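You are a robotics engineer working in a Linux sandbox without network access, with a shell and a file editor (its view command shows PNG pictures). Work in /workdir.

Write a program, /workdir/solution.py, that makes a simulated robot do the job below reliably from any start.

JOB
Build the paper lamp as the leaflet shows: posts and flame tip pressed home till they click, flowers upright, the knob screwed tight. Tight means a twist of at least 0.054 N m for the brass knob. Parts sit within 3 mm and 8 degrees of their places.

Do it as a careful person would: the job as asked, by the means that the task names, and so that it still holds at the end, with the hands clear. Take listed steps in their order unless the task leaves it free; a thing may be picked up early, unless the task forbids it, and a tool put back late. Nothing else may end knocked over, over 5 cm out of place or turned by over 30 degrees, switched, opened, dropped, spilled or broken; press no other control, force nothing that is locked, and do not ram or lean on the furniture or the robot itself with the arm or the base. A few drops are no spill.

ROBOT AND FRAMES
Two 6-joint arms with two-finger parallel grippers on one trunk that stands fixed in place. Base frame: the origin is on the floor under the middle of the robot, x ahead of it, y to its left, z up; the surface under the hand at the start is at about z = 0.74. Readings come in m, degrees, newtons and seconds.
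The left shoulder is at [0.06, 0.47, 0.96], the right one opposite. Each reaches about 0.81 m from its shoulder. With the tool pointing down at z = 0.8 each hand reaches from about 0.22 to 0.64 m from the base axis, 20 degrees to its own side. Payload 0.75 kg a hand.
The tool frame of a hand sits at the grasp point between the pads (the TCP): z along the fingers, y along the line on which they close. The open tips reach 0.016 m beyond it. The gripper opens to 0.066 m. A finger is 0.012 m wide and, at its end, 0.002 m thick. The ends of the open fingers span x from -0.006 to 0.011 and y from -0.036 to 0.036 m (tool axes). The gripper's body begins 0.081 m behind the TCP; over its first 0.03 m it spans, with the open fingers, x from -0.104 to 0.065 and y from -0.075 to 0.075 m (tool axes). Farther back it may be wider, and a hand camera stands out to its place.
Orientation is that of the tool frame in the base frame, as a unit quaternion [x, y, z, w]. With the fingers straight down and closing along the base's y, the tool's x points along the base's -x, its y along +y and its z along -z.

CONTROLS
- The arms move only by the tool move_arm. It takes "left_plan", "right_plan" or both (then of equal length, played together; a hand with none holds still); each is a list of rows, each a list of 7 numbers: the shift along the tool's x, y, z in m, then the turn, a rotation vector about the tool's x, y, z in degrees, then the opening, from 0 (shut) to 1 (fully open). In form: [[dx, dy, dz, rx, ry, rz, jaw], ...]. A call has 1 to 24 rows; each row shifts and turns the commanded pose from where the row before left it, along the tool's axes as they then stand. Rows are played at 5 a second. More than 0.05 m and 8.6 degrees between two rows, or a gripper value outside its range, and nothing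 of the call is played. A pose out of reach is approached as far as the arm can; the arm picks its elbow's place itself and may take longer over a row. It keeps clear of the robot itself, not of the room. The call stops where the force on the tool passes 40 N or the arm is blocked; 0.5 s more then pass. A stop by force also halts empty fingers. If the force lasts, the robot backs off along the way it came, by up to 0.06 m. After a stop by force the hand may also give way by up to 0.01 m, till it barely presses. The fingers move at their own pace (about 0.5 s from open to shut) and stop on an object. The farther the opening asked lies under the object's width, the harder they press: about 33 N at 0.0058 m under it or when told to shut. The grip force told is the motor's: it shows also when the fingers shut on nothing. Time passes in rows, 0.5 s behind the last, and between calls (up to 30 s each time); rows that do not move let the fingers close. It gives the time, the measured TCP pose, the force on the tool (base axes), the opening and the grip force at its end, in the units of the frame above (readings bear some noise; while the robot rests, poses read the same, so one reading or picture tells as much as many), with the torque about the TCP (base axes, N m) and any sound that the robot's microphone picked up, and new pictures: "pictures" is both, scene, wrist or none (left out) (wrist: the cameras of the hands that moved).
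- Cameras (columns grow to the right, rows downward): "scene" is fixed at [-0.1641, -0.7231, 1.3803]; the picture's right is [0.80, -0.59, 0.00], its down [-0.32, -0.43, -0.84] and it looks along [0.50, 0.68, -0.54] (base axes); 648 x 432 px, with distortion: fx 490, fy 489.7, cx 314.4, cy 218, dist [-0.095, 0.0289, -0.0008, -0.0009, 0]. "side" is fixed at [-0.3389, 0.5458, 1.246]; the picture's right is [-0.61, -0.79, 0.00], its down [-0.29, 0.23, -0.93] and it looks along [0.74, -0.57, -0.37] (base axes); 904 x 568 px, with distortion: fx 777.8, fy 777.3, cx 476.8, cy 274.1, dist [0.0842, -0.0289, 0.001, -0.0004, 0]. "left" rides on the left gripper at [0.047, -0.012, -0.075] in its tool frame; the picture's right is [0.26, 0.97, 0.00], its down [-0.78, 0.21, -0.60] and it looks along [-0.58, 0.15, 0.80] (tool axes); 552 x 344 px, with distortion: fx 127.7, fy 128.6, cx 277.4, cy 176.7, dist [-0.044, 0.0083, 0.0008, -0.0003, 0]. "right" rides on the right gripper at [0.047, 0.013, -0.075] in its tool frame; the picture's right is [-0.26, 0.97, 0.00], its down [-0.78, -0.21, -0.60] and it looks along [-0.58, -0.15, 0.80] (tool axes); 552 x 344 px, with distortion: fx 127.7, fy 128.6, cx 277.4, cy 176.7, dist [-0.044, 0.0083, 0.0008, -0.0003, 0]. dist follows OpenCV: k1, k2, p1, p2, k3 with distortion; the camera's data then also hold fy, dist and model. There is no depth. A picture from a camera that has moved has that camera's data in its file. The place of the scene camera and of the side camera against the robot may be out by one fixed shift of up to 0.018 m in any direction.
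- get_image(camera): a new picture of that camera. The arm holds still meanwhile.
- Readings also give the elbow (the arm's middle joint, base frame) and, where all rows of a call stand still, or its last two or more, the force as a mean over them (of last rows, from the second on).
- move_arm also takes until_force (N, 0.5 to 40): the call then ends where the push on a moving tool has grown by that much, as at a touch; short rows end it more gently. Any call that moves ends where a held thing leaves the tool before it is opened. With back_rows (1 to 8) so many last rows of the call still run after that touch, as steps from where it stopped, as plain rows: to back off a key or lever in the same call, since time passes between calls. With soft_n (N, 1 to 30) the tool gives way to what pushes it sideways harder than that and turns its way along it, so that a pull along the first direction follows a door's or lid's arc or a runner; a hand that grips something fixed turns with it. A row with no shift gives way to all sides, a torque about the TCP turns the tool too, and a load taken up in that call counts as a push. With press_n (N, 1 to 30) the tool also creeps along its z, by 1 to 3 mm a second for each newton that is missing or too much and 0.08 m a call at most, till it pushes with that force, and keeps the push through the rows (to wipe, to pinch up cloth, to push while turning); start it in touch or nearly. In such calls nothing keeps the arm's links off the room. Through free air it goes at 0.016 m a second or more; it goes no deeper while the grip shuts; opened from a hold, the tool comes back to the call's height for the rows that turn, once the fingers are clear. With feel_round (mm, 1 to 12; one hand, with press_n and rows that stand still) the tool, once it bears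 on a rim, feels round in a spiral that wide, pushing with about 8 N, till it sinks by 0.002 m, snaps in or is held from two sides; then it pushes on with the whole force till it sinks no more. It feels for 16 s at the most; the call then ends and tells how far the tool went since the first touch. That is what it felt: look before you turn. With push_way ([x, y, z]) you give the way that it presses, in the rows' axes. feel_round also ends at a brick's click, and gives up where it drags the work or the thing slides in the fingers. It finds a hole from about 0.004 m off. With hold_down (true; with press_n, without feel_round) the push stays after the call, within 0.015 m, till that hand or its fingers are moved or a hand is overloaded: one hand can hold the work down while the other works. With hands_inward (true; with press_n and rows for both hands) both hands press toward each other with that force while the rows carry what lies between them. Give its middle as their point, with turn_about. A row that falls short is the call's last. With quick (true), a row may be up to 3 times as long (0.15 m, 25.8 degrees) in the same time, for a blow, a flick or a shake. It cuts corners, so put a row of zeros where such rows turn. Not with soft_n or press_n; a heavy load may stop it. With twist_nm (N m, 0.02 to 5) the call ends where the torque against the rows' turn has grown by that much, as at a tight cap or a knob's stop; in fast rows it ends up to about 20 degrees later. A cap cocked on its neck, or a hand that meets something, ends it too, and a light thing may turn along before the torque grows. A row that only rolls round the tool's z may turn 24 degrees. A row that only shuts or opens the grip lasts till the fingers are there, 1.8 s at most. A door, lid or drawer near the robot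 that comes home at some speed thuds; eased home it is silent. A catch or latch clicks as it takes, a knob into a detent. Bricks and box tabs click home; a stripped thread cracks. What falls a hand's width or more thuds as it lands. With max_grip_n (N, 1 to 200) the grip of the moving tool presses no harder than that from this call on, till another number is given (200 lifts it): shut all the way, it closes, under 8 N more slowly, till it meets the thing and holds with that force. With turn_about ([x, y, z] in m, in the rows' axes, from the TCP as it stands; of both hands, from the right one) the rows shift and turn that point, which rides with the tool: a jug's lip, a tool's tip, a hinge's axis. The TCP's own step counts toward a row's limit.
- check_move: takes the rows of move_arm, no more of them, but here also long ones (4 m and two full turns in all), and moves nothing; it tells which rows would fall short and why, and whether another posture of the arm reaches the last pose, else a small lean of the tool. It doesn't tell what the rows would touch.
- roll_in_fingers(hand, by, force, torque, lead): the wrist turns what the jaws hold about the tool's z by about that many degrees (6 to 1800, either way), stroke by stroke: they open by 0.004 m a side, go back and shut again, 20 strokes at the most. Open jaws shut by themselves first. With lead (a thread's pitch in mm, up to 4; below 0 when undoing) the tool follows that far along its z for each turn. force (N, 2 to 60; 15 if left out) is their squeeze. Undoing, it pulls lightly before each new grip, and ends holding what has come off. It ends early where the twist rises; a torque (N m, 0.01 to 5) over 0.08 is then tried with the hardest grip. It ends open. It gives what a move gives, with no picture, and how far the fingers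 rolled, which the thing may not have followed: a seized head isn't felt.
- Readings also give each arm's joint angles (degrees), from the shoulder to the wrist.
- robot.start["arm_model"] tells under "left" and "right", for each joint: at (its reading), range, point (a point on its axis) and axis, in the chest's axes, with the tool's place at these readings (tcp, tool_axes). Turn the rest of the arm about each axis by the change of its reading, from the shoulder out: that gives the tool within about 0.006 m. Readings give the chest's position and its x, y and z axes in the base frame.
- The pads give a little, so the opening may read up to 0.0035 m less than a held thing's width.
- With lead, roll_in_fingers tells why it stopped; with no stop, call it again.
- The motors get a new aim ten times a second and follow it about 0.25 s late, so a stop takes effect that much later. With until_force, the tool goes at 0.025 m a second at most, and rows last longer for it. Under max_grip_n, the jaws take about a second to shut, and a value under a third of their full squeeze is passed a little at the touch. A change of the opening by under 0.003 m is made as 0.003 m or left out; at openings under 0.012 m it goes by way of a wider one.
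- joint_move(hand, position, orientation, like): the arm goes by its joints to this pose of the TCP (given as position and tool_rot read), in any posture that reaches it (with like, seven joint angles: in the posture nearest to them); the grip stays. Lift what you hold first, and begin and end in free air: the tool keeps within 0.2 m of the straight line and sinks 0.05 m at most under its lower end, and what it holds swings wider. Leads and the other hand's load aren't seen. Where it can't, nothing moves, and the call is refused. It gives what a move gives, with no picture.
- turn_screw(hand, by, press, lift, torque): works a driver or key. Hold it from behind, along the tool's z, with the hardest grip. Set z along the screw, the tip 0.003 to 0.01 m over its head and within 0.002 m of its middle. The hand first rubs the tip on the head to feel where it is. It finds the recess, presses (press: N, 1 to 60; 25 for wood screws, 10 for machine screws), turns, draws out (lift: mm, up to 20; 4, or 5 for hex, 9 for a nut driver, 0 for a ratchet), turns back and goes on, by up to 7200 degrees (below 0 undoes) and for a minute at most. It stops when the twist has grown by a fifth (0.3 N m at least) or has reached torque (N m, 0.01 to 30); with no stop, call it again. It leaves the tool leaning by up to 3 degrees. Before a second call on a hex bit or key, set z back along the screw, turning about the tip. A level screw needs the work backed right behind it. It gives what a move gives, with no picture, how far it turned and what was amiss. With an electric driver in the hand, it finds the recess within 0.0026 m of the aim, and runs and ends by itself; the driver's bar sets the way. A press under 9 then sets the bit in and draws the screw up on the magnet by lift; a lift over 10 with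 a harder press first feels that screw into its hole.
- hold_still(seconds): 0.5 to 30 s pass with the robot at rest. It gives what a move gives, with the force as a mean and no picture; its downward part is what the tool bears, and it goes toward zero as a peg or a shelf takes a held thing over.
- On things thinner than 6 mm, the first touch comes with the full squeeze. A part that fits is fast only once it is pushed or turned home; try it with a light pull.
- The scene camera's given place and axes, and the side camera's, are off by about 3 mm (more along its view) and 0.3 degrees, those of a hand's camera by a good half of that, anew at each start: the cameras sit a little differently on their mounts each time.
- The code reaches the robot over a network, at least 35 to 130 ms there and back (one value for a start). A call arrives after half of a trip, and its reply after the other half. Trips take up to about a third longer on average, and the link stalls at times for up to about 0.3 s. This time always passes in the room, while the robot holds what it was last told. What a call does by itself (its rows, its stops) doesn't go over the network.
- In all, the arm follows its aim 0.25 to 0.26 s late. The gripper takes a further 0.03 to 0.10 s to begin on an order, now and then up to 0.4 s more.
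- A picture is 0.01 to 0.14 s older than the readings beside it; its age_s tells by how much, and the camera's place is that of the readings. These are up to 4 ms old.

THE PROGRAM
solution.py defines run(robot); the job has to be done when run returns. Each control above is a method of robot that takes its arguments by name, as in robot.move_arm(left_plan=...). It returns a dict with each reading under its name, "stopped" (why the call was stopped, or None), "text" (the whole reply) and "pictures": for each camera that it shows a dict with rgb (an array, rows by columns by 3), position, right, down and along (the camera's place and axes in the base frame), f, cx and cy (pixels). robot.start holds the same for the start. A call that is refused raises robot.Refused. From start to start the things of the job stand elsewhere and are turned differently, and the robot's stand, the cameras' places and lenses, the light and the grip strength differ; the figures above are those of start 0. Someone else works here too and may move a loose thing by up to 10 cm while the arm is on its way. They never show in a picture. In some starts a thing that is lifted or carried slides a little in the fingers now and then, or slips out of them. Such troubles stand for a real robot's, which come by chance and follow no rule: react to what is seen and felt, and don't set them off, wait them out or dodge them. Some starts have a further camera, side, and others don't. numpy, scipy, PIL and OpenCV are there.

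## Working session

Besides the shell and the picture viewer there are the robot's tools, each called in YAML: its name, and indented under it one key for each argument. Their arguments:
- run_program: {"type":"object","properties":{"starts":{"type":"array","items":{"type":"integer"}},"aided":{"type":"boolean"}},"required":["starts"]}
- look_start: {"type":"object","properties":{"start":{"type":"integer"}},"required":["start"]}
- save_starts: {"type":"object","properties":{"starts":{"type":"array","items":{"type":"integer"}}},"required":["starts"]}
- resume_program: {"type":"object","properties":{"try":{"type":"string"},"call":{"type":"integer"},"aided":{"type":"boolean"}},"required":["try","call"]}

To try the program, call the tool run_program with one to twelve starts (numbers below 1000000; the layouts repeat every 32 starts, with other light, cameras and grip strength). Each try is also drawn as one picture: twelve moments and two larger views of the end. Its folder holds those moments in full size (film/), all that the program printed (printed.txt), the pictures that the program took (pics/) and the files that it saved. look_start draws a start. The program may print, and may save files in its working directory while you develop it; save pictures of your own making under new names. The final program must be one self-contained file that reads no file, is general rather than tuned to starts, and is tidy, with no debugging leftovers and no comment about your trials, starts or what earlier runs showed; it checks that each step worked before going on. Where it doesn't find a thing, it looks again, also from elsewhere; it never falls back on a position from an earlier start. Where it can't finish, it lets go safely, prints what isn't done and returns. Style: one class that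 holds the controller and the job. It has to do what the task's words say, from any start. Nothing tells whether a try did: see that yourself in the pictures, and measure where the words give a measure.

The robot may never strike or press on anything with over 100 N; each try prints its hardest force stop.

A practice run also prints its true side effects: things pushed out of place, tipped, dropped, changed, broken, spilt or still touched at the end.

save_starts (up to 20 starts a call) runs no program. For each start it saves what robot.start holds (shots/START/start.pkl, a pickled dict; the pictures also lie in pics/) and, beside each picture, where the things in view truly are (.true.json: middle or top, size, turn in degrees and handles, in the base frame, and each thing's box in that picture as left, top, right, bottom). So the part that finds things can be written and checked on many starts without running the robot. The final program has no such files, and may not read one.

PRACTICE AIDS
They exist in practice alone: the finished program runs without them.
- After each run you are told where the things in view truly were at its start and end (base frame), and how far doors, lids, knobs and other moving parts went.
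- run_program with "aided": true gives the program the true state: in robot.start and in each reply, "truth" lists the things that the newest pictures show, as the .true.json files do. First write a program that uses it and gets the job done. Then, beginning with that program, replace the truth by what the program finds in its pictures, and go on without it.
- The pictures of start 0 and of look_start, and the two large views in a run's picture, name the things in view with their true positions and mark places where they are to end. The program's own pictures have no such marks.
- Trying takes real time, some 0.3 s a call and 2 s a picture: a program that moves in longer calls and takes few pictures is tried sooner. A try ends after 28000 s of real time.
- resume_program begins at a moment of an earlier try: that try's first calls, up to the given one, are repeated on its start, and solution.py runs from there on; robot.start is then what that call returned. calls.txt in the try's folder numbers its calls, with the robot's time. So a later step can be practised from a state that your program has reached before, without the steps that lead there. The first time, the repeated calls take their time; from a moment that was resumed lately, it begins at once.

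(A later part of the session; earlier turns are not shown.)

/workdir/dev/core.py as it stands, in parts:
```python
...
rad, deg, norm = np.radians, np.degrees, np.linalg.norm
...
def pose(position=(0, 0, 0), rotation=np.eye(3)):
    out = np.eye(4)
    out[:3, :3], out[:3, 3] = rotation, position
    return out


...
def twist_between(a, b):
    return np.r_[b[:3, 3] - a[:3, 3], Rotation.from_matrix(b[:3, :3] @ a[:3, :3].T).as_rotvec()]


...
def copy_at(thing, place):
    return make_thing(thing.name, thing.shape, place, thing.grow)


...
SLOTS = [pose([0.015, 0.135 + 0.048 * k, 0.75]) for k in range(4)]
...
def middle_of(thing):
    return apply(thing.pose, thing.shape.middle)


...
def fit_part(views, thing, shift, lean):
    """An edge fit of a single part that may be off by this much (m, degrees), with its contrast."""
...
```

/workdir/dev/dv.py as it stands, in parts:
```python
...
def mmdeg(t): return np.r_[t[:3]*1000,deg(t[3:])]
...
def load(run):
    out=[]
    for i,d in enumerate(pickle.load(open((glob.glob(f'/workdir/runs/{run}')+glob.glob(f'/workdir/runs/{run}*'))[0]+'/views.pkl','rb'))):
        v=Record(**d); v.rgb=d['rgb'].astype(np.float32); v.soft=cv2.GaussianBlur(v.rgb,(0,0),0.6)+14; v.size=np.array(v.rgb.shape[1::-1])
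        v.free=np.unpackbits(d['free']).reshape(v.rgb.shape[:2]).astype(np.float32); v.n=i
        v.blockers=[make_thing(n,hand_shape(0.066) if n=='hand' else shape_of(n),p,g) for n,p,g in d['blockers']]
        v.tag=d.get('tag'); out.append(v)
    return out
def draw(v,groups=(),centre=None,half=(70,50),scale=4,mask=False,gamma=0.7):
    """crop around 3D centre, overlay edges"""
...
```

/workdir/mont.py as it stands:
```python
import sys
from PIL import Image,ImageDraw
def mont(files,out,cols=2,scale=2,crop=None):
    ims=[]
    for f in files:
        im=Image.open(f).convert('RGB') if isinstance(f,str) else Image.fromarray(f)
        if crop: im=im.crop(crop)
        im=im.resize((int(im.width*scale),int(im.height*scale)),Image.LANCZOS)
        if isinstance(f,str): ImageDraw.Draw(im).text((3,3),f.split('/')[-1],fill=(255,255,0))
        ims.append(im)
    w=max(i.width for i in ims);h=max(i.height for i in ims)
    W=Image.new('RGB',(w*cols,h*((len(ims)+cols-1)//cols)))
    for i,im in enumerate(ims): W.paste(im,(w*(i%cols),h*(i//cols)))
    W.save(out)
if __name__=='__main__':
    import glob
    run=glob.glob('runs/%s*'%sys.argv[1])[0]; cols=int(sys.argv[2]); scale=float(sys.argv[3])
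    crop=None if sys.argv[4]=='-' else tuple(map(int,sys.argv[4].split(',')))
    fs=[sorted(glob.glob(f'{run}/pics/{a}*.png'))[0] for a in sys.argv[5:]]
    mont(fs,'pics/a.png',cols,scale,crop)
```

```bash
cd /workdir && cat src/60_arm.py src/70_see.py
```

```text
class Stuck(Exception):
    """A step cannot be done from here."""


class Unreachable(Stuck):
    """The robot would not play a move; nothing of it was sent."""


class LampBuilder:
    """The controller of both arms and the job. All poses are in the board's frame."""

    def __init__(self, robot):
        self.robot, self.reply, self.random = robot, robot.start, np.random.default_rng(0)
        self.left, self.right = self.arms = [self.make_arm(side) for side in ("left", "right")]
        self.take_readings(robot.start)
        for arm in self.arms:
            self.lose_command(arm)
        self.board, self.things, self.lamp, self.twists = make_thing("board", BOARD, np.eye(4)), [], [], []

    def other(self, arm):
        return self.left if arm is self.right else self.right

    # Calibration: from the motors' readings to the true poses of the camera and the fingers.

    def make_arm(self, side):
        start = self.robot.start
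        read = pose(start[side + "_position"], Rotation.from_quat(start[side + "_tool_rot"]).as_matrix())
        mount = inverse(read) @ make_view(start["pictures"][side]).pose
        spread = np.r_[rad([1.5, 1, 1, 3, 2, 1]), [0.003] * 3, rad([0.5] * 3), 0.03, 0.03, 0.005]
        return Record(side=side, mount=mount, eye=mount.copy(), errors=np.zeros(15), covariance=np.diag(spread ** 2),
                      anchor=None, lessons=0, grey=np.full(3, 128.0), masks={}, jaw=1.0, held=None, grip=None,
                      way=HANDLING["candle"])

    @staticmethod
    def model_camera(arm, q):
        tool = chain(arm.side, q + arm.errors[:6])[0]
        return shifted(tool @ pose(arm.errors[6:9], turn(arm.errors[9:12])) @ arm.mount, arm.errors[12:])

    def model_slope(self, arm, q):
        """How the camera moves with each error: joint offsets, the tool's offset, the robot's place."""
        tool, camera = chain(arm.side, q + arm.errors[:6])[0], self.model_camera(arm, q)
        axes, lever = tool[:3, :3], camera[:3, 3] - arm.errors[12:] - tool[:3, 3]
        slope = np.zeros((6, 15))
        slope[:, :6] = jacobian(arm.side, q + arm.errors[:6], tool[:3, 3] + lever)
        slope[:3, 6:9], slope[:3, 9:12], slope[3:, 9:12] = axes, np.cross(axes.T, lever).T, axes
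        slope[:3, 12:] = np.eye(3)
        return slope

    def camera_at(self, arm, q):
        """The model's camera pose, corrected by the last sighting as far as that was near."""
        camera = self.model_camera(arm, q)
        if arm.anchor is None:
            return camera
        return twisted(camera, arm.anchor[1] * np.exp(-(norm(q - arm.anchor[0]) / 0.5) ** 2))

    def tool(self, arm, q=None):
        return self.camera_at(arm, arm.q if q is None else q) @ inverse(arm.eye)

    def solve(self, arm, tool):
        """The joint readings at which the fingers truly have this pose, or None."""
        ideal = tool @ arm.eye @ inverse(pose(arm.errors[6:9], turn(arm.errors[9:12])) @ arm.mount)
        ideal = shifted(ideal, -arm.errors[12:])
        for _ in range(2):
            q = joints_for(arm.side, ideal)
            if q is None:
                return None
            q = q - arm.errors[:6]
            if not ((q > JOINT_LOW) & (q < JOINT_HIGH)).all():
                return None
            if arm.anchor is None or norm(q - arm.anchor[0]) > 1:
                break
            ideal = twisted(ideal, twist_between(self.tool(arm, q), tool))
        return q

    def learn(self, arm, fit):
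        """Adds a true camera pose to the arm's calibration."""
        q, noise = arm.q.copy(), np.linalg.inv(fit.information + np.eye(6))
        slope, miss = self.model_slope(arm, q), twist_between(self.model_camera(arm, q), fit.pose)
        gain = arm.covariance @ slope.T @ np.linalg.inv(slope @ arm.covariance @ slope.T + MODEL_SCATTER + noise)
        arm.errors, arm.lessons = arm.errors + gain @ miss, arm.lessons + 1
        arm.covariance = arm.covariance - gain @ slope @ arm.covariance + np.eye(15) * 4e-9
        miss = twist_between(self.model_camera(arm, q), fit.pose)
        arm.anchor = (q, MODEL_SCATTER @ np.linalg.solve(MODEL_SCATTER + noise, miss))

    def listen(self, reply):
        """Puts a click in a reply down to the part in the hand."""
        if any(line.startswith("heard") and ("snap" in line or "click" in line) for line in reply["text"].splitlines()):
            for arm in self.arms:
                if arm.held is not None and self.gap_round(arm.held, arm.held.pose, self.lamp) < 0.005:
                    arm.held.clicked = True
        return reply

    def take_readings(self, reply):
        self.reply = reply
        for arm in self.arms:
            read = pose(reply[arm.side + "_position"], Rotation.from_quat(reply[arm.side + "_tool_rot"]).as_matrix())
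            arm.q = joints_near(arm.side, rad(np.delete(reply[arm.side + "_joint angles"], 2)), read, (1e4, 1e3))
            arm.width = reply[arm.side + "_width"]
            self.carry_along(arm)
        self.listen(reply)

    def carry_along(self, arm):
        if arm.held is not None:
            arm.held.pose = self.tool(arm) @ arm.grip

    # Motion: joint paths with the friction's dead band added, sent as rows.

    @staticmethod
    def lose_command(arm):
        """The robot has set the commanded pose itself: it lies somewhere near the readings."""
        arm.aim = arm.q + dead_band(arm.side, arm.q)[0]
        slope = jacobian(arm.side, arm.q, SHOULDER[arm.side])
        arm.doubt = slope @ slope.T * rad(1.0) ** 2 + np.eye(6) * 1e-5

    @staticmethod
    def track_command(arm, way, moved):
        """Corrects the commanded pose as it is kept here, from where a free move came to rest."""
        middle, half = dead_band(arm.side, arm.q)
        miss = arm.q + middle + way * moved * half - arm.aim
        slope = np.linalg.pinv(jacobian(arm.side, arm.q, SHOULDER[arm.side]))
        at_tool = np.linalg.pinv(jacobian(arm.side, arm.q))
        noise = at_tool @ MODEL_SCATTER @ at_tool.T + np.diag(np.where(moved, rad(0.06), 3 * half) ** 2)
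        arm.doubt = arm.doubt + np.diag([3e-8] * 3 + [1e-7] * 3)
        if miss @ np.linalg.solve(slope @ arm.doubt @ slope.T + noise, miss) > 40:
            arm.doubt = arm.doubt + np.diag([4e-6] * 3 + [2e-5] * 3)
        gain = arm.doubt @ slope.T @ np.linalg.inv(slope @ arm.doubt @ slope.T + noise)
        arm.aim, arm.doubt = arm.aim + slope @ gain @ miss, arm.doubt - gain @ slope @ arm.doubt

    def send(self, arm, aims, opening=None, **options):
        """Plays commanded joint angles, at least a row for each."""
        arm.jaw = arm.jaw if opening is None else float(np.clip(opening / FULL_OPENING, 0, 1))
        rows, last, path = [], chain(arm.side, arm.aim)[0], []
        for begin, end in zip([arm.aim, *aims], aims):
            rates = np.array([jacobian(arm.side, q) @ (end - begin) for q in np.linspace(begin, end, 4)])
            count = int(max(norm(rates[:, :3], axis=1).max() / 0.044, deg(norm(rates[:, 3:], axis=1).max()) / 7.6)) + 1
            for q in np.linspace(begin, end, count + 1)[1:]:
                here = chain(arm.side, q)[0]
                step, last = twist_between(np.eye(4), inverse(last) @ here), here
                rows.append([*map(float, step[:3]), *map(float, deg(step[3:])), arm.jaw])
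                path.append(q)
        for first in range(0, len(rows), 24):
            plan = {arm.side + "_plan": rows[first:first + 24]}
            if len(rows) > 5 and "fall short" in self.robot.check_move(**plan)["text"]:
                raise Unreachable("the %s arm would fall short" % arm.side)
            self.take_readings(self.robot.move_arm(**plan, **options))
            arm.aim = path[first:first + 24][-1]
            if self.reply["stopped"] or "out of reach" in self.reply["text"]:
                self.lose_command(arm)
                raise Stuck("the %s arm stopped: %s" % (arm.side, self.reply["stopped"] or "out of reach"))
            if self.emptied(arm):
                raise Stuck("the %s has slipped out of the fingers" % arm.held.name)

    @staticmethod
    def emptied(arm):
        return arm.held is not None and arm.width < 0.4 * arm.gauge

    def follow(self, arm, path, opening=None, push=None, free=True, **options):
        """Moves through joint readings, leading each joint by its friction; push adds a force (N) at the TCP."""
        aims, last, way, travel = [], arm.q, np.zeros(6), np.zeros(6)
        for q in path:
            moving = np.abs(q - last) > rad(0.05)
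            travel = np.where(moving, np.where(np.sign(q - last) == way, travel, 0) + np.abs(q - last), travel)
            way, last = np.where(moving, np.sign(q - last), way), np.where(moving, q, last)
            middle, half = dead_band(arm.side, q)
            aims.append(q + middle + way * half)
            if push is not None:
                torque = jacobian(arm.side, q)[:3].T @ push
                aims[-1] += torque / STIFFNESS + (way == 0) * np.clip(torque / STIFFNESS, -half, half)
        self.send(arm, aims, opening, **options)
        if free and push is None:
            self.track_command(arm, way, travel > rad(0.3))

    def creep(self, arm, tools, free=True):
        """Follows near tool poses closely: each joint first backs up, so that its friction lies on a known side."""
        path = self.through(arm, tools)
        way, (middle, half) = np.where(path[-1] < path[0], -1, 1), dead_band(arm.side, path[0])
        self.send(arm, [path[0] + middle - way * (half + rad(0.25))] * 3 + [q + middle + way * half for q in path])
        if free:
            self.track_command(arm, way, np.full(6, True))

    def through(self, arm, tools):
        path = [self.solve(arm, tool) for tool in tools]
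        if any(q is None for q in path):
            raise Stuck("a pose is out of reach")
        return path

    def easy_path(self, arm, tools):
        """Joint readings for all of these tool poses, or None where one is at the end of the arm's reach."""
        path = []
        for tool in tools:
            path.append(self.solve(arm, tool))
            if path[-1] is None or self.comfort(path[-1]) < 2:
                return None
        return path

    def line(self, arm, goal, step=0.02):
        """Joint readings along the straight line to a tool pose."""
        start = self.tool(arm)
        twist = twist_between(start, goal)
        count = int(max(norm(twist[:3]), norm(twist[3:]) * 0.2) / step) + 1
        return self.through(arm, [twisted(start, twist * k / count) for k in range(1, count + 1)])

    def glide(self, arm, goal, step=0.02, **options):
        self.follow(arm, self.line(arm, goal, step), **options)

    def settle(self, arm, goal, tolerance=0.001, tries=4, point=(0, 0, 0)):
        """Moves until the readings put a point of the tool frame within the tolerance of its goal."""
        for _ in range(tries):
            if norm(apply(self.tool(arm), point) - apply(goal, point)) < tolerance:
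                return
            self.glide(arm, goal)

    def set_opening(self, arm, opening, **options):
        self.send(arm, [arm.aim], opening, **options)

    # Keeping clear of things.

    def spheres(self, arm, q, opening, loaded=True):
        tool, origins = self.tool(arm, q), chain(arm.side, q + arm.errors[:6])[2] + arm.errors[12:]
        local = hand_spheres(round(opening, 3))
        if loaded and arm.held is not None:
            points = arm.held.shape.skin
            local = np.vstack([local, np.c_[apply(arm.grip, points), np.zeros(len(points))]])
        forearm = np.c_[np.linspace(origins[2], origins[3], 7), np.full(7, 0.04)]
        return np.vstack([np.c_[apply(tool, local[:, :3]), local[:, 3]], forearm])

    def clearance(self, arm, path, opening=None, ignore=(), alone=False, beside=None):
        """For each joint reading of a path, the gap between the arm with its load and all else (the other arm: beside)."""
        opening = max(arm.width, arm.jaw * FULL_OPENING) if opening is None else opening
        loaded = not any(arm.held is skipped for skipped in ignore)
        balls = np.array([self.spheres(arm, q, opening, loaded) for q in path])
        own = balls[..., :3] - arm.errors[12:]
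        upper = np.array([chain(arm.side, q)[2][2] for q in path])[:, None] - SHOULDER[arm.side]
        along = np.clip(((own - SHOULDER[arm.side]) * upper).sum(-1) / UPPER_ARM ** 2, 0, 1)
        gaps = norm(own - SHOULDER[arm.side] - along[..., None] * upper, axis=-1) - 0.06
        gaps[:, -7:] = 1
        gaps = np.minimum.reduce([gaps, distance(ROOM, balls[..., :3]), distance(TRUNK, own),
                                  distance(PEDESTAL, own - SHOULDER[arm.side])])
        for thing in (self.board, *self.things):
            if thing.pose is not None and not any(thing is skipped for skipped in (arm.held, *ignore)):
                gaps = np.minimum(gaps, distance(thing.shape, apply(inverse(thing.pose), balls[..., :3])))
        if not alone:
            other = self.other(arm)
            theirs = self.spheres(other, other.q if beside is None else beside, other.width)
            apart = cdist(balls[..., :3].reshape(-1, 3), theirs[:, :3]) - theirs[:, 3]
            gaps = np.minimum(gaps, apart.min(1).reshape(gaps.shape))
        return (gaps - balls[..., 3]).min(1)

    @staticmethod
    def comfort(q):
        """How far, in degrees, a posture is from a straight elbow, a straight wrist and the joints' ends."""
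        return deg(min(q[2] - rad(25), q[4] - rad(12), rad(158) - q[2], *(JOINT_HIGH - q), *(q - JOINT_LOW)[[0, 1, 3, 5]]))

    def travel(self, arm, goal, margin=0.02):
        """Goes to joint readings by the shortest found way that keeps clear of things."""
        ends = np.array([self.tool(arm, q)[:3, 3] for q in (arm.q, goal)])
        end_gaps = self.clearance(arm, [arm.q, goal])

        def passable(begin, end):
            path = np.linspace(begin, end, int(np.abs(end - begin) @ [0.6, 0.6, 0.5, 0.2, 0.25, 0.15] / 0.025) + 2)
            away = cdist([self.tool(arm, q)[:3, 3] for q in path], ends)
            need = np.minimum(margin, (np.minimum(0.7 * end_gaps, end_gaps - 0.002) + 0.15 * away).min(1))
            return all((self.clearance(arm, path[k::3]) > need[k::3]).all() for k in range(min(3, len(path))))

        def routes():
            """Ways through postures that are tried out from both ends, mostly backward and upward."""
            if passable(arm.q, goal):
                yield [arm.q, goal]
            trees = [[[arm.q]], [[goal]]]
            for attempt in range(400):
                mine, theirs = trees[attempt % 2], trees[1 - attempt % 2]
                route = mine[self.random.integers(len(mine)) if self.random.random() < attempt / 60 else 0]
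                back, up = self.random.uniform(0.2, 1, 2) * [0.06, 0.15] * min(1.3, 0.4 + attempt / 15)
                via = self.solve(arm, shifted(self.tool(arm, route[-1]) @ pose(-Z * back), Z * up))
                if via is None or self.comfort(via) < 3 or (attempt > 10 and self.random.random() < 0.5):
                    via = route[-1] + (theirs[0][0] - route[-1]) * self.random.uniform(0, attempt / 400, 6)
                    via += self.random.normal(size=6) * min(attempt, 40) * 0.005 - np.array([0, 3, 1.5, 0, 0, 0]) * up
                if self.comfort(via) > 3 and passable(route[-1], via):
                    mine.append([*route, via])
                    for rest in sorted(theirs, key=lambda each: norm(each[-1] - via))[:3]:
                        if passable(via, rest[-1]):
                            yield (mine[-1] + rest[::-1])[::1 - 2 * (attempt % 2)]

        for stops in itertools.islice(routes(), 12):
            ease = goal + (stops[-2] - goal) * min(0.5, rad(2) / max(np.abs(stops[-2] - goal).max(), 1e-9))
            with contextlib.suppress(Unreachable):
                return self.follow(arm, [*stops[1:-1], ease, goal])
        raise Stuck("there is no free way for the %s arm" % arm.side)

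    def park(self, arm):
        q = joints_for(arm.side, tool_pose([0.24, -0.42 * MIRROR[arm.side], 1.06]))
        if np.abs(q - arm.q).max() > rad(5):
            self.travel(arm, q)

    # Looking.

    def snap(self, arm):
        """A picture of the hand's camera, with the pose that the calibration gives it."""
        view = make_view(self.listen(self.robot.get_image(camera=arm.side))["pictures"][arm.side])
        arm.q = joints_near(arm.side, arm.q, view.pose @ inverse(arm.mount), (1e4, 1e4))
        opening, other = round(arm.width, 3), self.other(arm)
        if opening not in arm.masks:
            arm.masks[opening] = past_fingers(view, arm.eye, opening)
        view.free, view.pose, view.grey, view.opening = arm.masks[opening], self.camera_at(arm, arm.q), arm.grey, arm.width
        view.blockers = [self.board, make_thing("hand", hand_shape(other.width), self.tool(other), 0.002)]
        return view

    def look(self, arm):
        """A picture whose pose is put right on the mat's grid, which also calibrates the arm."""
        view = self.snap(arm)
        marks, slope = grid_marks(view), self.model_slope(arm, arm.q)
        if arm.anchor is None:
            fit = self.search_grid(arm, view, marks, 11)
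        else:
            cover = [make_thing(thing.name, thing.shape, thing.pose, 0.002) for thing in self.things if thing.pose is not None]
            bare = unblocked(view, at_height(view.pose, marks.ray, MAT_Z + 0.0025), view.blockers + cover)
            marks = Record(**{key: column[bare] for key, column in vars(marks).items()})
            weight = np.linalg.inv(slope @ arm.covariance @ slope.T + 2 * MODEL_SCATTER)
            fit = fit_grid(marks, view.pose, (view.pose, weight))
            if fit.share < 0.65:
                far = self.search_grid(arm, view, marks, 3)
                fit = far if far.share > 0.7 and far.hits > 1.3 * fit.hits + 150 else fit
        if fit.hits > 100 and (arm.lessons < 7 or norm(twist_between(view.pose, fit.pose) * [1, 1, 1, 0.2, 0.2, 0.1]) > 0.005):
            fit = self.right_cell(arm, view, marks, fit)
        view.sure = fit.hits > 100 and fit.share > 0.6
        if view.sure:
            self.learn(arm, fit)
            view.pose = self.camera_at(arm, arm.q)
            cells = np.floor((fit.points[:, :2] - MAT_MIDDLE) / GRID)
            cells, counts = np.unique(cells, axis=0, return_counts=True)
            middles = (cells[counts > 3] + 0.5) * GRID + MAT_MIDDLE
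            if len(middles) > 15:
                middles = project(view, np.c_[middles, np.full(len(middles), MAT_Z)])
                view.grey = arm.grey = np.median(sample(view.soft, middles), axis=0)
        self.carry_along(arm)
        view.blockers += [copy_at(thing, thing.pose) for thing in self.things if thing.pose is not None]
        return view

    def search_grid(self, arm, view, marks, span):
        """Finds the grid from far off."""
        fits = [fit_grid(marks, guess) for guess in grid_guesses(marks, view.pose, self.tool(arm)[:3, 3], span)]
        return max(fits, key=lambda each: each.hits, default=Record(hits=0, share=0.0))

    def right_cell(self, arm, view, marks, fit):
        """A grid fit may be off by whole cells: the edges of what stands on the mat tell which cell is which."""
        steps = (0, 1, -1) if arm.lessons else (0, 1, -1, 2, -2, 3, -3)
        cameras = [shifted(fit.pose, GRID * np.array([i, j, 0])) for i in steps for j in steps]
        known = [self.board] + [thing for thing in self.things if thing.pose is not None and thing is not arm.held]
        evidence = np.array([edge_evidence(view, camera, known) for camera in cameras])
        note("cells", evidence[0], evidence[1:].max(), evidence.argmax())
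        if evidence.max() > (1.5 * evidence[0] + 15 if arm.lessons else evidence[0]):
            return fit_grid(marks, cameras[evidence.argmax()])
        return fit

    def viewpoints(self, arm, point, span, shun, across):
        """Joint readings to see a point from about this far: unlike the views to shun, from above or along an axis."""
        found = []
        for azimuth, tilt, farther in itertools.product(range(-120, 121, 20), range(-20, 76, 15), (1.0, 1.25, 1.6, 2.0)):
            axes, sight = tool_pose(point, azimuth, tilt), unit(np.array([-0.26, -0.06 * MIRROR[arm.side], 1.0]))
            way = axes[:3, :3] @ sight
            if across is None and tilt > 60 or across is not None and abs(way @ across) < 0.45:
                continue
            q = self.solve(arm, shifted(axes, -axes[:3, :3] @ (arm.eye[:3, 3] + farther * span * sight)))
            if q is not None and self.comfort(q) > 3:
                alike = sum(max(0.0, 1 - norm(way - unit(point - view.pose[:3, 3])) / 0.6) for view in shun)
                apt = way[2] if across is None else 0.7 * way[2] - abs(way @ across)
                found.append((2 * (apt + alike + farther) + 0.15 * norm(q - arm.q) - 0.01 * min(self.comfort(q), 25), q))
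        tall = [thing for thing in self.things if thing.pose is not None and thing is not arm.held
                and distance(thing.shape, apply(inverse(thing.pose), point)) > 0.004]
        if self.lamp and distance(BASE, apply(inverse(self.lamp[0].pose), point)) < 0.004:
            tall = [thing for thing in tall if not self.built_in(thing)]
        for _, q in sorted(found, key=lambda each: each[0]):
            eye = self.camera_at(arm, q)[:3, 3]
            if self.clearance(arm, [q])[0] > 0.025 and not any(
                    hidden(t.shape, apply(inverse(t.pose), eye), apply(inverse(t.pose), [point]), 0.003)[0] for t in tall):
                yield q

    def inspect(self, arm, point, span, shun=(), across=None):
        """A view of a point from about this far, or None where the arm cannot get one."""
        for q in itertools.islice(self.viewpoints(arm, np.asarray(point, float), span, shun, across), 1):
            self.travel(arm, q)
            return self.look(arm)
        return None

    def find_board(self):
        """Places the board roughly, from the first pictures of all cameras."""
        shifts = np.array([(-x, -y, 0) for x in np.arange(0.3, 0.7, 0.02) for y in np.arange(-0.3, 0.3, 0.02)])
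        likeness = 0.0
        for name, picture in self.robot.start["pictures"].items():
            view = make_view(picture)
            if name in MIRROR:
                view.free = past_fingers(view, getattr(self, name).eye, FULL_OPENING)
            likeness = likeness + board_likeness(view, shifts)
        for arm in self.arms:
            arm.errors[12:] = shifts[likeness.argmax()]

    def calibrate(self, arm, points):
        """Looks over the arm's side of the board; the views also show where the camera sits on the hand."""
        views = []
        for point in points:
            view = self.inspect(arm, [*point, MAT_Z], 0.23 if views else 0.27, views[-1:])
            views += [view] if view and view.sure else []
        if len(views) < 2:
            raise Stuck("the %s hand's camera does not find the craft board" % arm.side)
        own = [Record(**{**vars(view), "pose": arm.eye, "free": np.ones_like(view.free), "blockers": []})
               for view in views]
        fit = fit_edges(own, [make_thing("fingers", finger_edges(arm.width), np.eye(4))], leeway(0.002, 0, 0))
        if fit.quality > 0.5:
            arm.eye, arm.masks = inverse(fit.pose) @ arm.eye, {}
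        return views
```

```bash
cd /workdir && cat dev/dv.py dev/hooks.py build.py; cat rng.sh; ls runs | tail -20; ls runs/044_start167
```

```text
import pickle,numpy as np,sys,glob,json,time
sys.path.insert(0,'/workdir/dev');sys.path.insert(0,'/workdir')
from core import *
import core
from mont import mont
np.set_printoptions(precision=2,suppress=True,linewidth=200,floatmode='fixed',sign=' ')
def mmdeg(t): return np.r_[t[:3]*1000,deg(t[3:])]
def shape_of(n):
    n=n.rstrip('0123456789 ').split()[-1].upper()
    return getattr(core,n,None)
def load(run):
    out=[]
    for i,d in enumerate(pickle.load(open((glob.glob(f'/workdir/runs/{run}')+glob.glob(f'/workdir/runs/{run}*'))[0]+'/views.pkl','rb'))):
        v=Record(**d); v.rgb=d['rgb'].astype(np.float32); v.soft=cv2.GaussianBlur(v.rgb,(0,0),0.6)+14; v.size=np.array(v.rgb.shape[1::-1])
        v.free=np.unpackbits(d['free']).reshape(v.rgb.shape[:2]).astype(np.float32); v.n=i
        v.blockers=[make_thing(n,hand_shape(0.066) if n=='hand' else shape_of(n),p,g) for n,p,g in d['blockers']]
        v.tag=d.get('tag'); out.append(v)
    return out
def draw(v,groups=(),centre=None,half=(70,50),scale=4,mask=False,gamma=0.7):
    """crop around 3D centre, overlay edges"""
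    c=v.size/2 if centre is None else project(v,np.array(centre,float)); 
    if centre is None: half=(v.size[0]//2,v.size[1]//2)
    o=np.round(c-half).astype(int)
    M=np.array([[scale,0,(0.5-o[0])*scale-.5],[0,scale,(0.5-o[1])*scale-.5]],float)
    src=255*(v.rgb/255)**gamma
    if mask: src=src*(0.6+0.4*v.free[...,None])+(1-v.free[...,None])*[0,0,60]
    im=cv2.warpAffine(src,M,(int(2*half[0]*scale),int(2*half[1]*scale)),flags=cv2.INTER_CUBIC).clip(0,255).astype(np.uint8)
    for g,col in zip(groups,[(255,0,0),(0,255,0),(0,255,255),(255,0,255)]*5):
        P=visible_edges(v,g)[0] if isinstance(g,list) else g
        for p in project(v,P)@M[:,:2].T+M[:,2]: cv2.circle(im,tuple(np.round(p).astype(int)),1 if scale>=4 else 0,col,-1)
    cv2.putText(im,str(v.n),(3,14),0,0.5,(255,255,0))
    return im
import pickle,time,sys,traceback
np.set_printoptions(precision=2,suppress=True,linewidth=200,floatmode='fixed',sign=' ')
def mmdeg(t): return np.r_[t[:3]*1000,deg(t[3:])]
_LOG=open('log.txt','w'); VIEWS=[]; J=[None]
def say(*a):
    print('[%6.1f #%d]'%(J[0].reply.get('time_s',0) if J[0] else 0,CALLS[0]),*a,file=_LOG,flush=True)
CALLS=[0]
def note(*a): say('  ',*[round(float(x),4 if abs(x)<0.1 else 2) if isinstance(x,(float,np.floating)) else x for x in a])
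class Spy:
    def __init__(s,r): s.r=r; s.start=r.start; s.Refused=r.Refused; s.truth=r.start.get('truth')
    def __getattr__(s,n):
        f=getattr(s.r,n)
        def g(**k):
            CALLS[0]+=1; out=f(**k)
            if out.get('truth'): s.truth=out['truth']
            known=('time_s','left_','right_','chest','left joints allow','right joints allow','stops so far')
            extra=[l for l in out['text'].split('\n') if not l.startswith(known)] if n!='get_image' else []
            if n=='check_move':
                if 'fall short' in out['text']: say('   !! check',out['text'][:160])
                return out
            if out.get('stopped') or extra: say('   !!',n,out.get('stopped'),extra)
            return out
        return g
def pack(v): return dict(rgb=v.rgb.astype(np.uint8),pose=v.pose,focal=v.focal,centre=v.centre,lens=v.lens,free=np.packbits(v.free>0.99),grey=v.grey,opening=v.opening,sure=v.sure,
    blockers=[(b.name,b.pose,b.grow) for b in v.blockers])
_look=LampBuilder.look
def look(s,arm):
    cam=s.camera_at(arm,arm.q); v=_look(s,arm); v.n=len(VIEWS)
    VIEWS.append(dict(pack(v),side=arm.side,eye=arm.eye,call=CALLS[0],truth=s.robot.truth,held=arm.held and arm.held.name,grip=arm.grip,tool=s.tool(arm),lamp=[t.name for t in s.lamp]))
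    say('   look',v.n,arm.side,'sure' if v.sure else 'UNSURE',mmdeg(twist_between(cam,v.pose))); return v
LampBuilder.look=look
MOVES=[]; _send=LampBuilder.send; _follow=LampBuilder.follow; _CUR=[None]
def send(s,arm,aims,opening=None,**o):
    r=dict(side=arm.side,aim0=arm.aim.copy(),aims=np.array(aims),q0=arm.q.copy(),held=arm.held and arm.held.name,follow=_CUR[0]); _CUR[0]=None
    try: _send(s,arm,aims,opening,**o)
    finally: MOVES.append(dict(r,q=arm.q.copy(),call=CALLS[0],force=s.reply[arm.side+'_contact_force'],stopped=s.reply.get('stopped')))
def follow(s,arm,path,opening=None,push=None,free=True,**o):
    _CUR[0]=dict(path=np.array(path),push=push,free=free); _follow(s,arm,path,opening,push,free,**o)
LampBuilder.send=send; LampBuilder.follow=follow
def checkpoint(j,kind): save(j,'%02d'%len(j.lamp))
def F(j,arm): return j.reply[arm.side+'_contact_force']
def guarded(fn):
    def run(robot):
        if globals().get('RESUME'):
            j=J[0]=object.__new__(LampBuilder); d,CALLS[0]=pickle.load(open('/workdir/runs/'+RESUME,'rb')); vars(j).update(d); j.robot=Spy(robot)
            for a in j.arms: a.lessons=getattr(a,"lessons",20)
            for t in j.things: t.clicked=getattr(t,'clicked',False)
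            for t in [*j.things,j.board]: t.shape=globals()[kind_of(t).upper()]
        else: j=J[0]=LampBuilder(Spy(robot))
        try: fn(j)
        except Exception: say(traceback.format_exc()); print(traceback.format_exc()[-100:])
        pickle.dump(VIEWS,open('views.pkl','wb')); pickle.dump(MOVES,open('moves.pkl','wb'))
    return run
def save(j,tag):
    r=j.robot; j.robot=None; rp=j.reply; j.reply={k:v for k,v in rp.items() if k!='pictures'}
    masks=[a.masks for a in j.arms]
    for a in j.arms: a.masks={}
    pickle.dump((vars(j),CALLS[0]),open(f'state_{tag}.pkl','wb')); j.robot=r; j.reply=rp
    for a,m in zip(j.arms,masks): a.masks=m
    say('SAVED',tag,CALLS[0])
def truth(j,name): return [t for t in j.robot.truth if t['name']==name]
LampBuilder.named=lambda s,k:[t for t in s.things if kind_of(t)==k]
import glob,sys,ast
src=''.join(open(f).read() for f in sorted(glob.glob('/workdir/src/*.py')))
open('/workdir/dev/core.py','w').write(src)
compile(src,'core','exec')
def strip(src):
    drop=set()
    for n in ast.walk(ast.parse(src)):
        if isinstance(n,ast.Expr) and isinstance(n.value,ast.Call) and isinstance(n.value.func,ast.Name) and n.value.func.id in ('note','checkpoint'):
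            drop|=set(range(n.lineno,n.end_lineno+1))
    out=''.join(l for k,l in enumerate(src.splitlines(True),1) if k not in drop)
    compile(out,'final','exec'); return out
open('/workdir/dev/final.py','w').write(strip(src))
if len(sys.argv)>1 and sys.argv[1]=='final': open('/workdir/solution.py','w').write(strip(src))
elif len(sys.argv)>1: open('/workdir/solution.py','w').write(src+'\n\n'+open('/workdir/dev/hooks.py').read()+'\n\n'+open(f'/workdir/dev/{sys.argv[1]}.py').read())
#!/bin/bash
# rng.sh RUN FROM TO [grep -v pattern]
awk -v a=$2 -v b=$3 '{ if (match($0,/#[0-9]+/)) { n=substr($0,RSTART+1,RLENGTH-1)+0; if (n>=a && n<=b) print } }' runs/$1*/log.txt | grep -v "${4:-zzzz}" | cut -c9-190 | sed 's/  */ /g'
042_start50
042_start52
042_start54
042_start55
043_start131
043_start167
043_start26
043_start27
043_start28
043_start29
043_start30
043_start31
043_start53
043_start97
044_start167
044_start200
044_start205
044_start210
044_start215
044_start26
calls.txt
film
film.png
log.txt
moves.pkl
pics
printed.txt
solution.py
state_02.pkl
state_03.pkl
state_04.pkl
state_05.pkl
state_06.pkl
state_07.pkl
state_08.pkl
state_09.pkl
views.pkl
```

```bash
cd /workdir && for s in 26 167 200 205 210 215; do echo == $s; grep -n -A12 "INJECT drop pane" runs/044_start$s/log.txt | grep -v cells | head -12 | cut -c1-170; done
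```

```text
== 26
371:[ 615.1 #480] INJECT drop pane 2 28
372-[ 618.2 #483]    TROUBLE the pane 2 has slipped out of the fingers
373-[ 623.6 #486]    look 109 left sure [ 0.49 -0.59  0.59 -0.13  0.21  0.08]
374-[ 628.1 #489]    look 110 left sure [-0.11 -0.07  0.04 -0.01 -0.10 -0.01]
375-[ 632.1 #492]    look 111 left sure [-0.37 -0.04  0.25 -0.11 -0.12 -0.03]
376-[ 632.1 #492]    confirm pane 2 0.75 -0.0112 [ 3.78  1.58 -1.14]
377-[ 636.5 #494]    look 112 left sure [-0.32 -0.02  0.52 -0.10 -0.02  0.02]
379-[ 640.0 #497]    look 113 left sure [ 9.34  3.53  0.64  0.90 -1.02  0.00]
380-[ 640.0 #499]    !! move_arm stopped in row 6 (left hand): the arm was blocked; the commanded pose is now the measured one ['stopped in row 6 (left hand): the arm was
381-[ 642.5 #499]    TROUBLE the left arm stopped: stopped in row 6 (left hand): the arm was blocked; the commanded pose is now the measured one
383-[ 644.2 #501]    look 114 left sure [-6.01  3.62  1.69  0.58  0.57  0.33]
== 167
422:[ 650.9 #524] INJECT drop pane 3 16
423-[ 653.9 #527]    TROUBLE the pane 3 has slipped out of the fingers
424-[ 659.2 #530]    look 117 left sure [ 0.34 -0.41 -0.11  0.14  0.12  0.07]
425-[ 662.2 #533]    look 118 left sure [ 0.28 -0.07 -0.16  0.18 -0.11 -0.00]
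426-[ 665.2 #536]    look 119 left sure [ 0.13  0.16 -0.21  0.04 -0.10 -0.01]
427-[ 665.2 #536]    confirm pane 3 0.79 0.0751 [-0.20 -5.24 -2.51]
428-[ 669.7 #539]    look 120 left sure [-0.09 -0.21  0.01 -0.13 -0.06  0.01]
429-[ 673.3 #542]    look 121 left sure [ 0.64 -0.42  0.02  0.19 -0.11  0.02]
430-[ 676.5 #545]    look 122 left sure [ 0.47  0.33 -0.09  0.02 -0.02 -0.04]
431-[ 676.5 #545]    sighting pane 3 0.54 0.7 [-177.06  190.10  740.85]
432-[ 683.3 #548]    look 123 left sure [ 0.08 -0.07 -0.20  0.14  0.03  0.17]
433-[ 688.3 #551]    look 124 left sure [-0.00  0.16 -0.39 -0.20  0.05 -0.01]
== 200
512:[ 711.0 #641] INJECT drop pane 1 13
513-[ 714.0 #644]    TROUBLE the pane 1 has slipped out of the fingers
514-[ 719.3 #647]    look 140 left sure [-0.09 -0.28 -0.43  0.06 -0.06 -0.00]
515-[ 723.2 #650]    look 141 left sure [ 0.31 -0.14 -0.34  0.12 -0.03 -0.07]
516-[ 725.6 #653]    look 142 left sure [-0.04  0.25 -0.81  0.03  0.05 -0.01]
517-[ 725.6 #653]    confirm pane 1 0.66 0.19 [ 0.44  0.08 -0.71]
518-[ 725.6 #655]    !! move_arm stopped in row 10 (left hand): the force on the tool passed its limit at 41 N (the readings are from after the stop); the commanded pose 
519-[ 730.0 #655]    TROUBLE the left arm stopped: stopped in row 10 (left hand): the force on the tool passed its limit at 41 N (the readings are from after the stop); t
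521-[ 731.5 #657]    look 143 left sure [-3.46  4.80  0.08  0.08  0.36  0.11]
522-[ 734.4 #660]    look 144 left sure [-2.33  3.01 -0.48  0.20  0.32  0.02]
523-[ 736.5 #663]    look 145 left sure [-1.55  1.36 -0.61  0.28  0.18  0.00]
524-[ 740.0 #666]    look 146 left sure [-1.92  2.22  0.16  0.04  0.09  0.12]
== 205
351:[ 541.3 #440] INJECT drop pane 2 18
352-[ 544.3 #443]    TROUBLE the pane 2 has slipped out of the fingers
353-[ 548.6 #446]    look 101 left sure [ 0.26 -0.37  0.13 -0.04  0.13 -0.02]
354-[ 551.3 #449]    look 102 left sure [ 0.28 -0.47  0.14  0.05 -0.03 -0.10]
355-[ 554.3 #452]    look 103 left sure [-0.09 -0.03 -0.64 -0.04 -0.16 -0.10]
356-[ 554.3 #452]    confirm pane 2 0.84 0.18 [ 3.46 -0.32  4.58]
357-[ 558.1 #455]    look 104 left sure [ 0.07 -0.35  0.03  0.00 -0.03  0.03]
358-[ 560.4 #458]    look 105 left sure [-0.14 -0.28 -0.49 -0.07 -0.13 -0.07]
359-[ 560.4 #460]    !! move_arm stopped in row 21 (left hand): the force on the tool passed its limit at 40 N (the readings are from after the stop); the commanded pose 
360-[ 565.7 #460]    TROUBLE the left arm stopped: stopped in row 21 (left hand): the force on the tool passed its limit at 40 N (the readings are from after the stop); t
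361-[ 567.2 #462]    look 106 left sure [ 1.83  2.59 -0.15 -0.20  0.19  0.32]
362-[ 569.1 #464]    look 107 left sure [-0.15  0.71  0.38 -0.19  0.04 -0.09]
== 210
411:[ 649.8 #505] INJECT drop pane 3 19
412-[ 652.8 #508]    TROUBLE the pane 3 has slipped out of the fingers
413-[ 657.7 #511]    look 115 left sure [ 0.01  0.08  0.10  0.00  0.12 -0.01]
414-[ 661.2 #514]    look 116 left sure [ 0.80 -0.06  0.67  0.11 -0.00  0.11]
415-[ 663.9 #517]    look 117 left sure [ 0.03  0.09 -0.08  0.13  0.04  0.01]
416-[ 663.9 #517]    confirm pane 3 0.84 0.13 [-0.54 -2.40  0.07]
417-[ 667.7 #520]    look 118 left sure [ 0.23 -0.17  0.25  0.01  0.01  0.02]
418-[ 672.1 #523]    look 119 left sure [-0.02  0.41 -0.17  0.16 -0.00  0.23]
419-[ 675.0 #526]    look 120 left sure [ 0.18  0.17 -0.23  0.15 -0.04 -0.02]
420-[ 675.0 #526]    sighting pane 3 0.41 0.51 [-196.56  363.29  749.84]
421-[ 681.6 #529]    look 121 left sure [ 0.37  0.39  0.12  0.13  0.07  0.05]
422-[ 684.1 #532]    look 122 left sure [ 0.04 -0.34  0.14  0.07 -0.03 -0.10]
== 215
516:[ 825.8 #665] INJECT drop pane 4 29
517-[ 828.8 #668]    TROUBLE the pane 4 has slipped out of the fingers
518-[ 832.6 #671]    look 152 left sure [-0.05 -0.66  0.45 -0.27 -0.04  0.03]
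519-[ 835.6 #674]    look 153 left sure [-0.91 -0.09 -0.01  0.05 -0.07  0.02]
520-[ 842.9 #679]    look 154 left sure [ 0.39 -1.07 -0.08 -0.12 -0.03 -0.14]
521-[ 842.9 #679]    confirm pane 4 0.87 -0.036 [ 1.35 -0.64 -0.52]
522-[ 847.5 #682]    look 155 left sure [-0.35 -0.92  0.21  0.14  0.05  0.03]
523-[ 852.6 #685]    look 156 left sure [-1.47  0.50  0.25 -0.12 -0.09 -0.01]
525-[ 856.5 #688]    look 157 left sure [ 5.98  2.16  0.60  0.55 -0.66  1.26]
526-[ 856.5 #688]    sighting pane 4 0.46 0.4 [-203.56  365.76  752.21]
527-[ 862.8 #691]    look 158 left sure [ 2.30  0.66  0.86 -0.05 -0.50  0.55]
528-[ 867.1 #694]    look 159 left UNSURE [ 0.04 -0.01  0.26 -0.04 -0.02 -0.07]
```

```bash
cd /workdir && cat dev/mont.py; cat > dev/t_pane.py <<'EOF'
from dv import *
core.note=lambda *a:None
cases={'26':(109,'pane 2'),'167':(117,'pane 3'),'200':(140,'pane 1'),'205':(101,'pane 2'),'210':(115,'pane 3'),'215':(152,'pane 4')}
out={}
for s,(n,name) in cases.items():
    V=load('044_start'+s)[n:n+3]
    out[s]=(V,name)
pickle.dump(out,open('/tmp/panes.pkl','wb'))
ims=[]
for s,(V,name) in out.items():
    t=[b for b in V[0].blockers if b.name==name][0]
    f=fit_part(V,t,0.003,2); f=fit_part(V,copy_at(t,f.pose),0.002,2)
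    slot=min(SLOTS,key=lambda p:norm(p[:3,3]-t.pose[:3,3]))
    print(s,round(f.quality,2),f.count,round(f.contrast,2),mmdeg(twist_between(t.pose,f.pose)),1e3*(f.pose[:3,3]-slot[:3,3]))
    ims+=[draw(v,[[copy_at(t,f.pose)]],middle_of(t),(85,75),3) for v in V]
cv2.imwrite('/tmp/a.png',np.vstack([np.hstack(ims[i:i+3]) for i in (0,3,6)])[...,::-1])
cv2.imwrite('/tmp/b.png',np.vstack([np.hstack(ims[i:i+3]) for i in (9,12,15)])[...,::-1])
EOF
cd dev && python3 t_pane.py
```

```text
26 0.74 622 -0.02 [ 3.74  1.54 -0.96 -0.68 -5.49 -1.43] [ 3.28  1.54 -0.90]
167 0.79 737 0.08 [-0.21 -5.24 -2.50 -0.95 -0.32 -4.59] [ 0.22 -1.65 -2.41]
200 0.65 575 0.05 [-0.37  0.69  0.76  1.13  0.40 -1.66] [-0.60  3.76  0.74]
205 0.84 891 0.18 [ 3.46 -0.31  4.59 -0.51 -6.00 -0.18] [ 1.97 -0.29  4.55]
210 0.84 846 0.13 [-0.55 -2.39  0.09  0.19 -0.08 -4.46] [ 0.01  0.87  0.17]
215 0.86 863 -0.04 [ 1.39 -0.64 -0.53 -1.29 -0.03  0.55] [ 1.56 -0.58 -0.59]cat: dev/mont.py: No such file or directory
```

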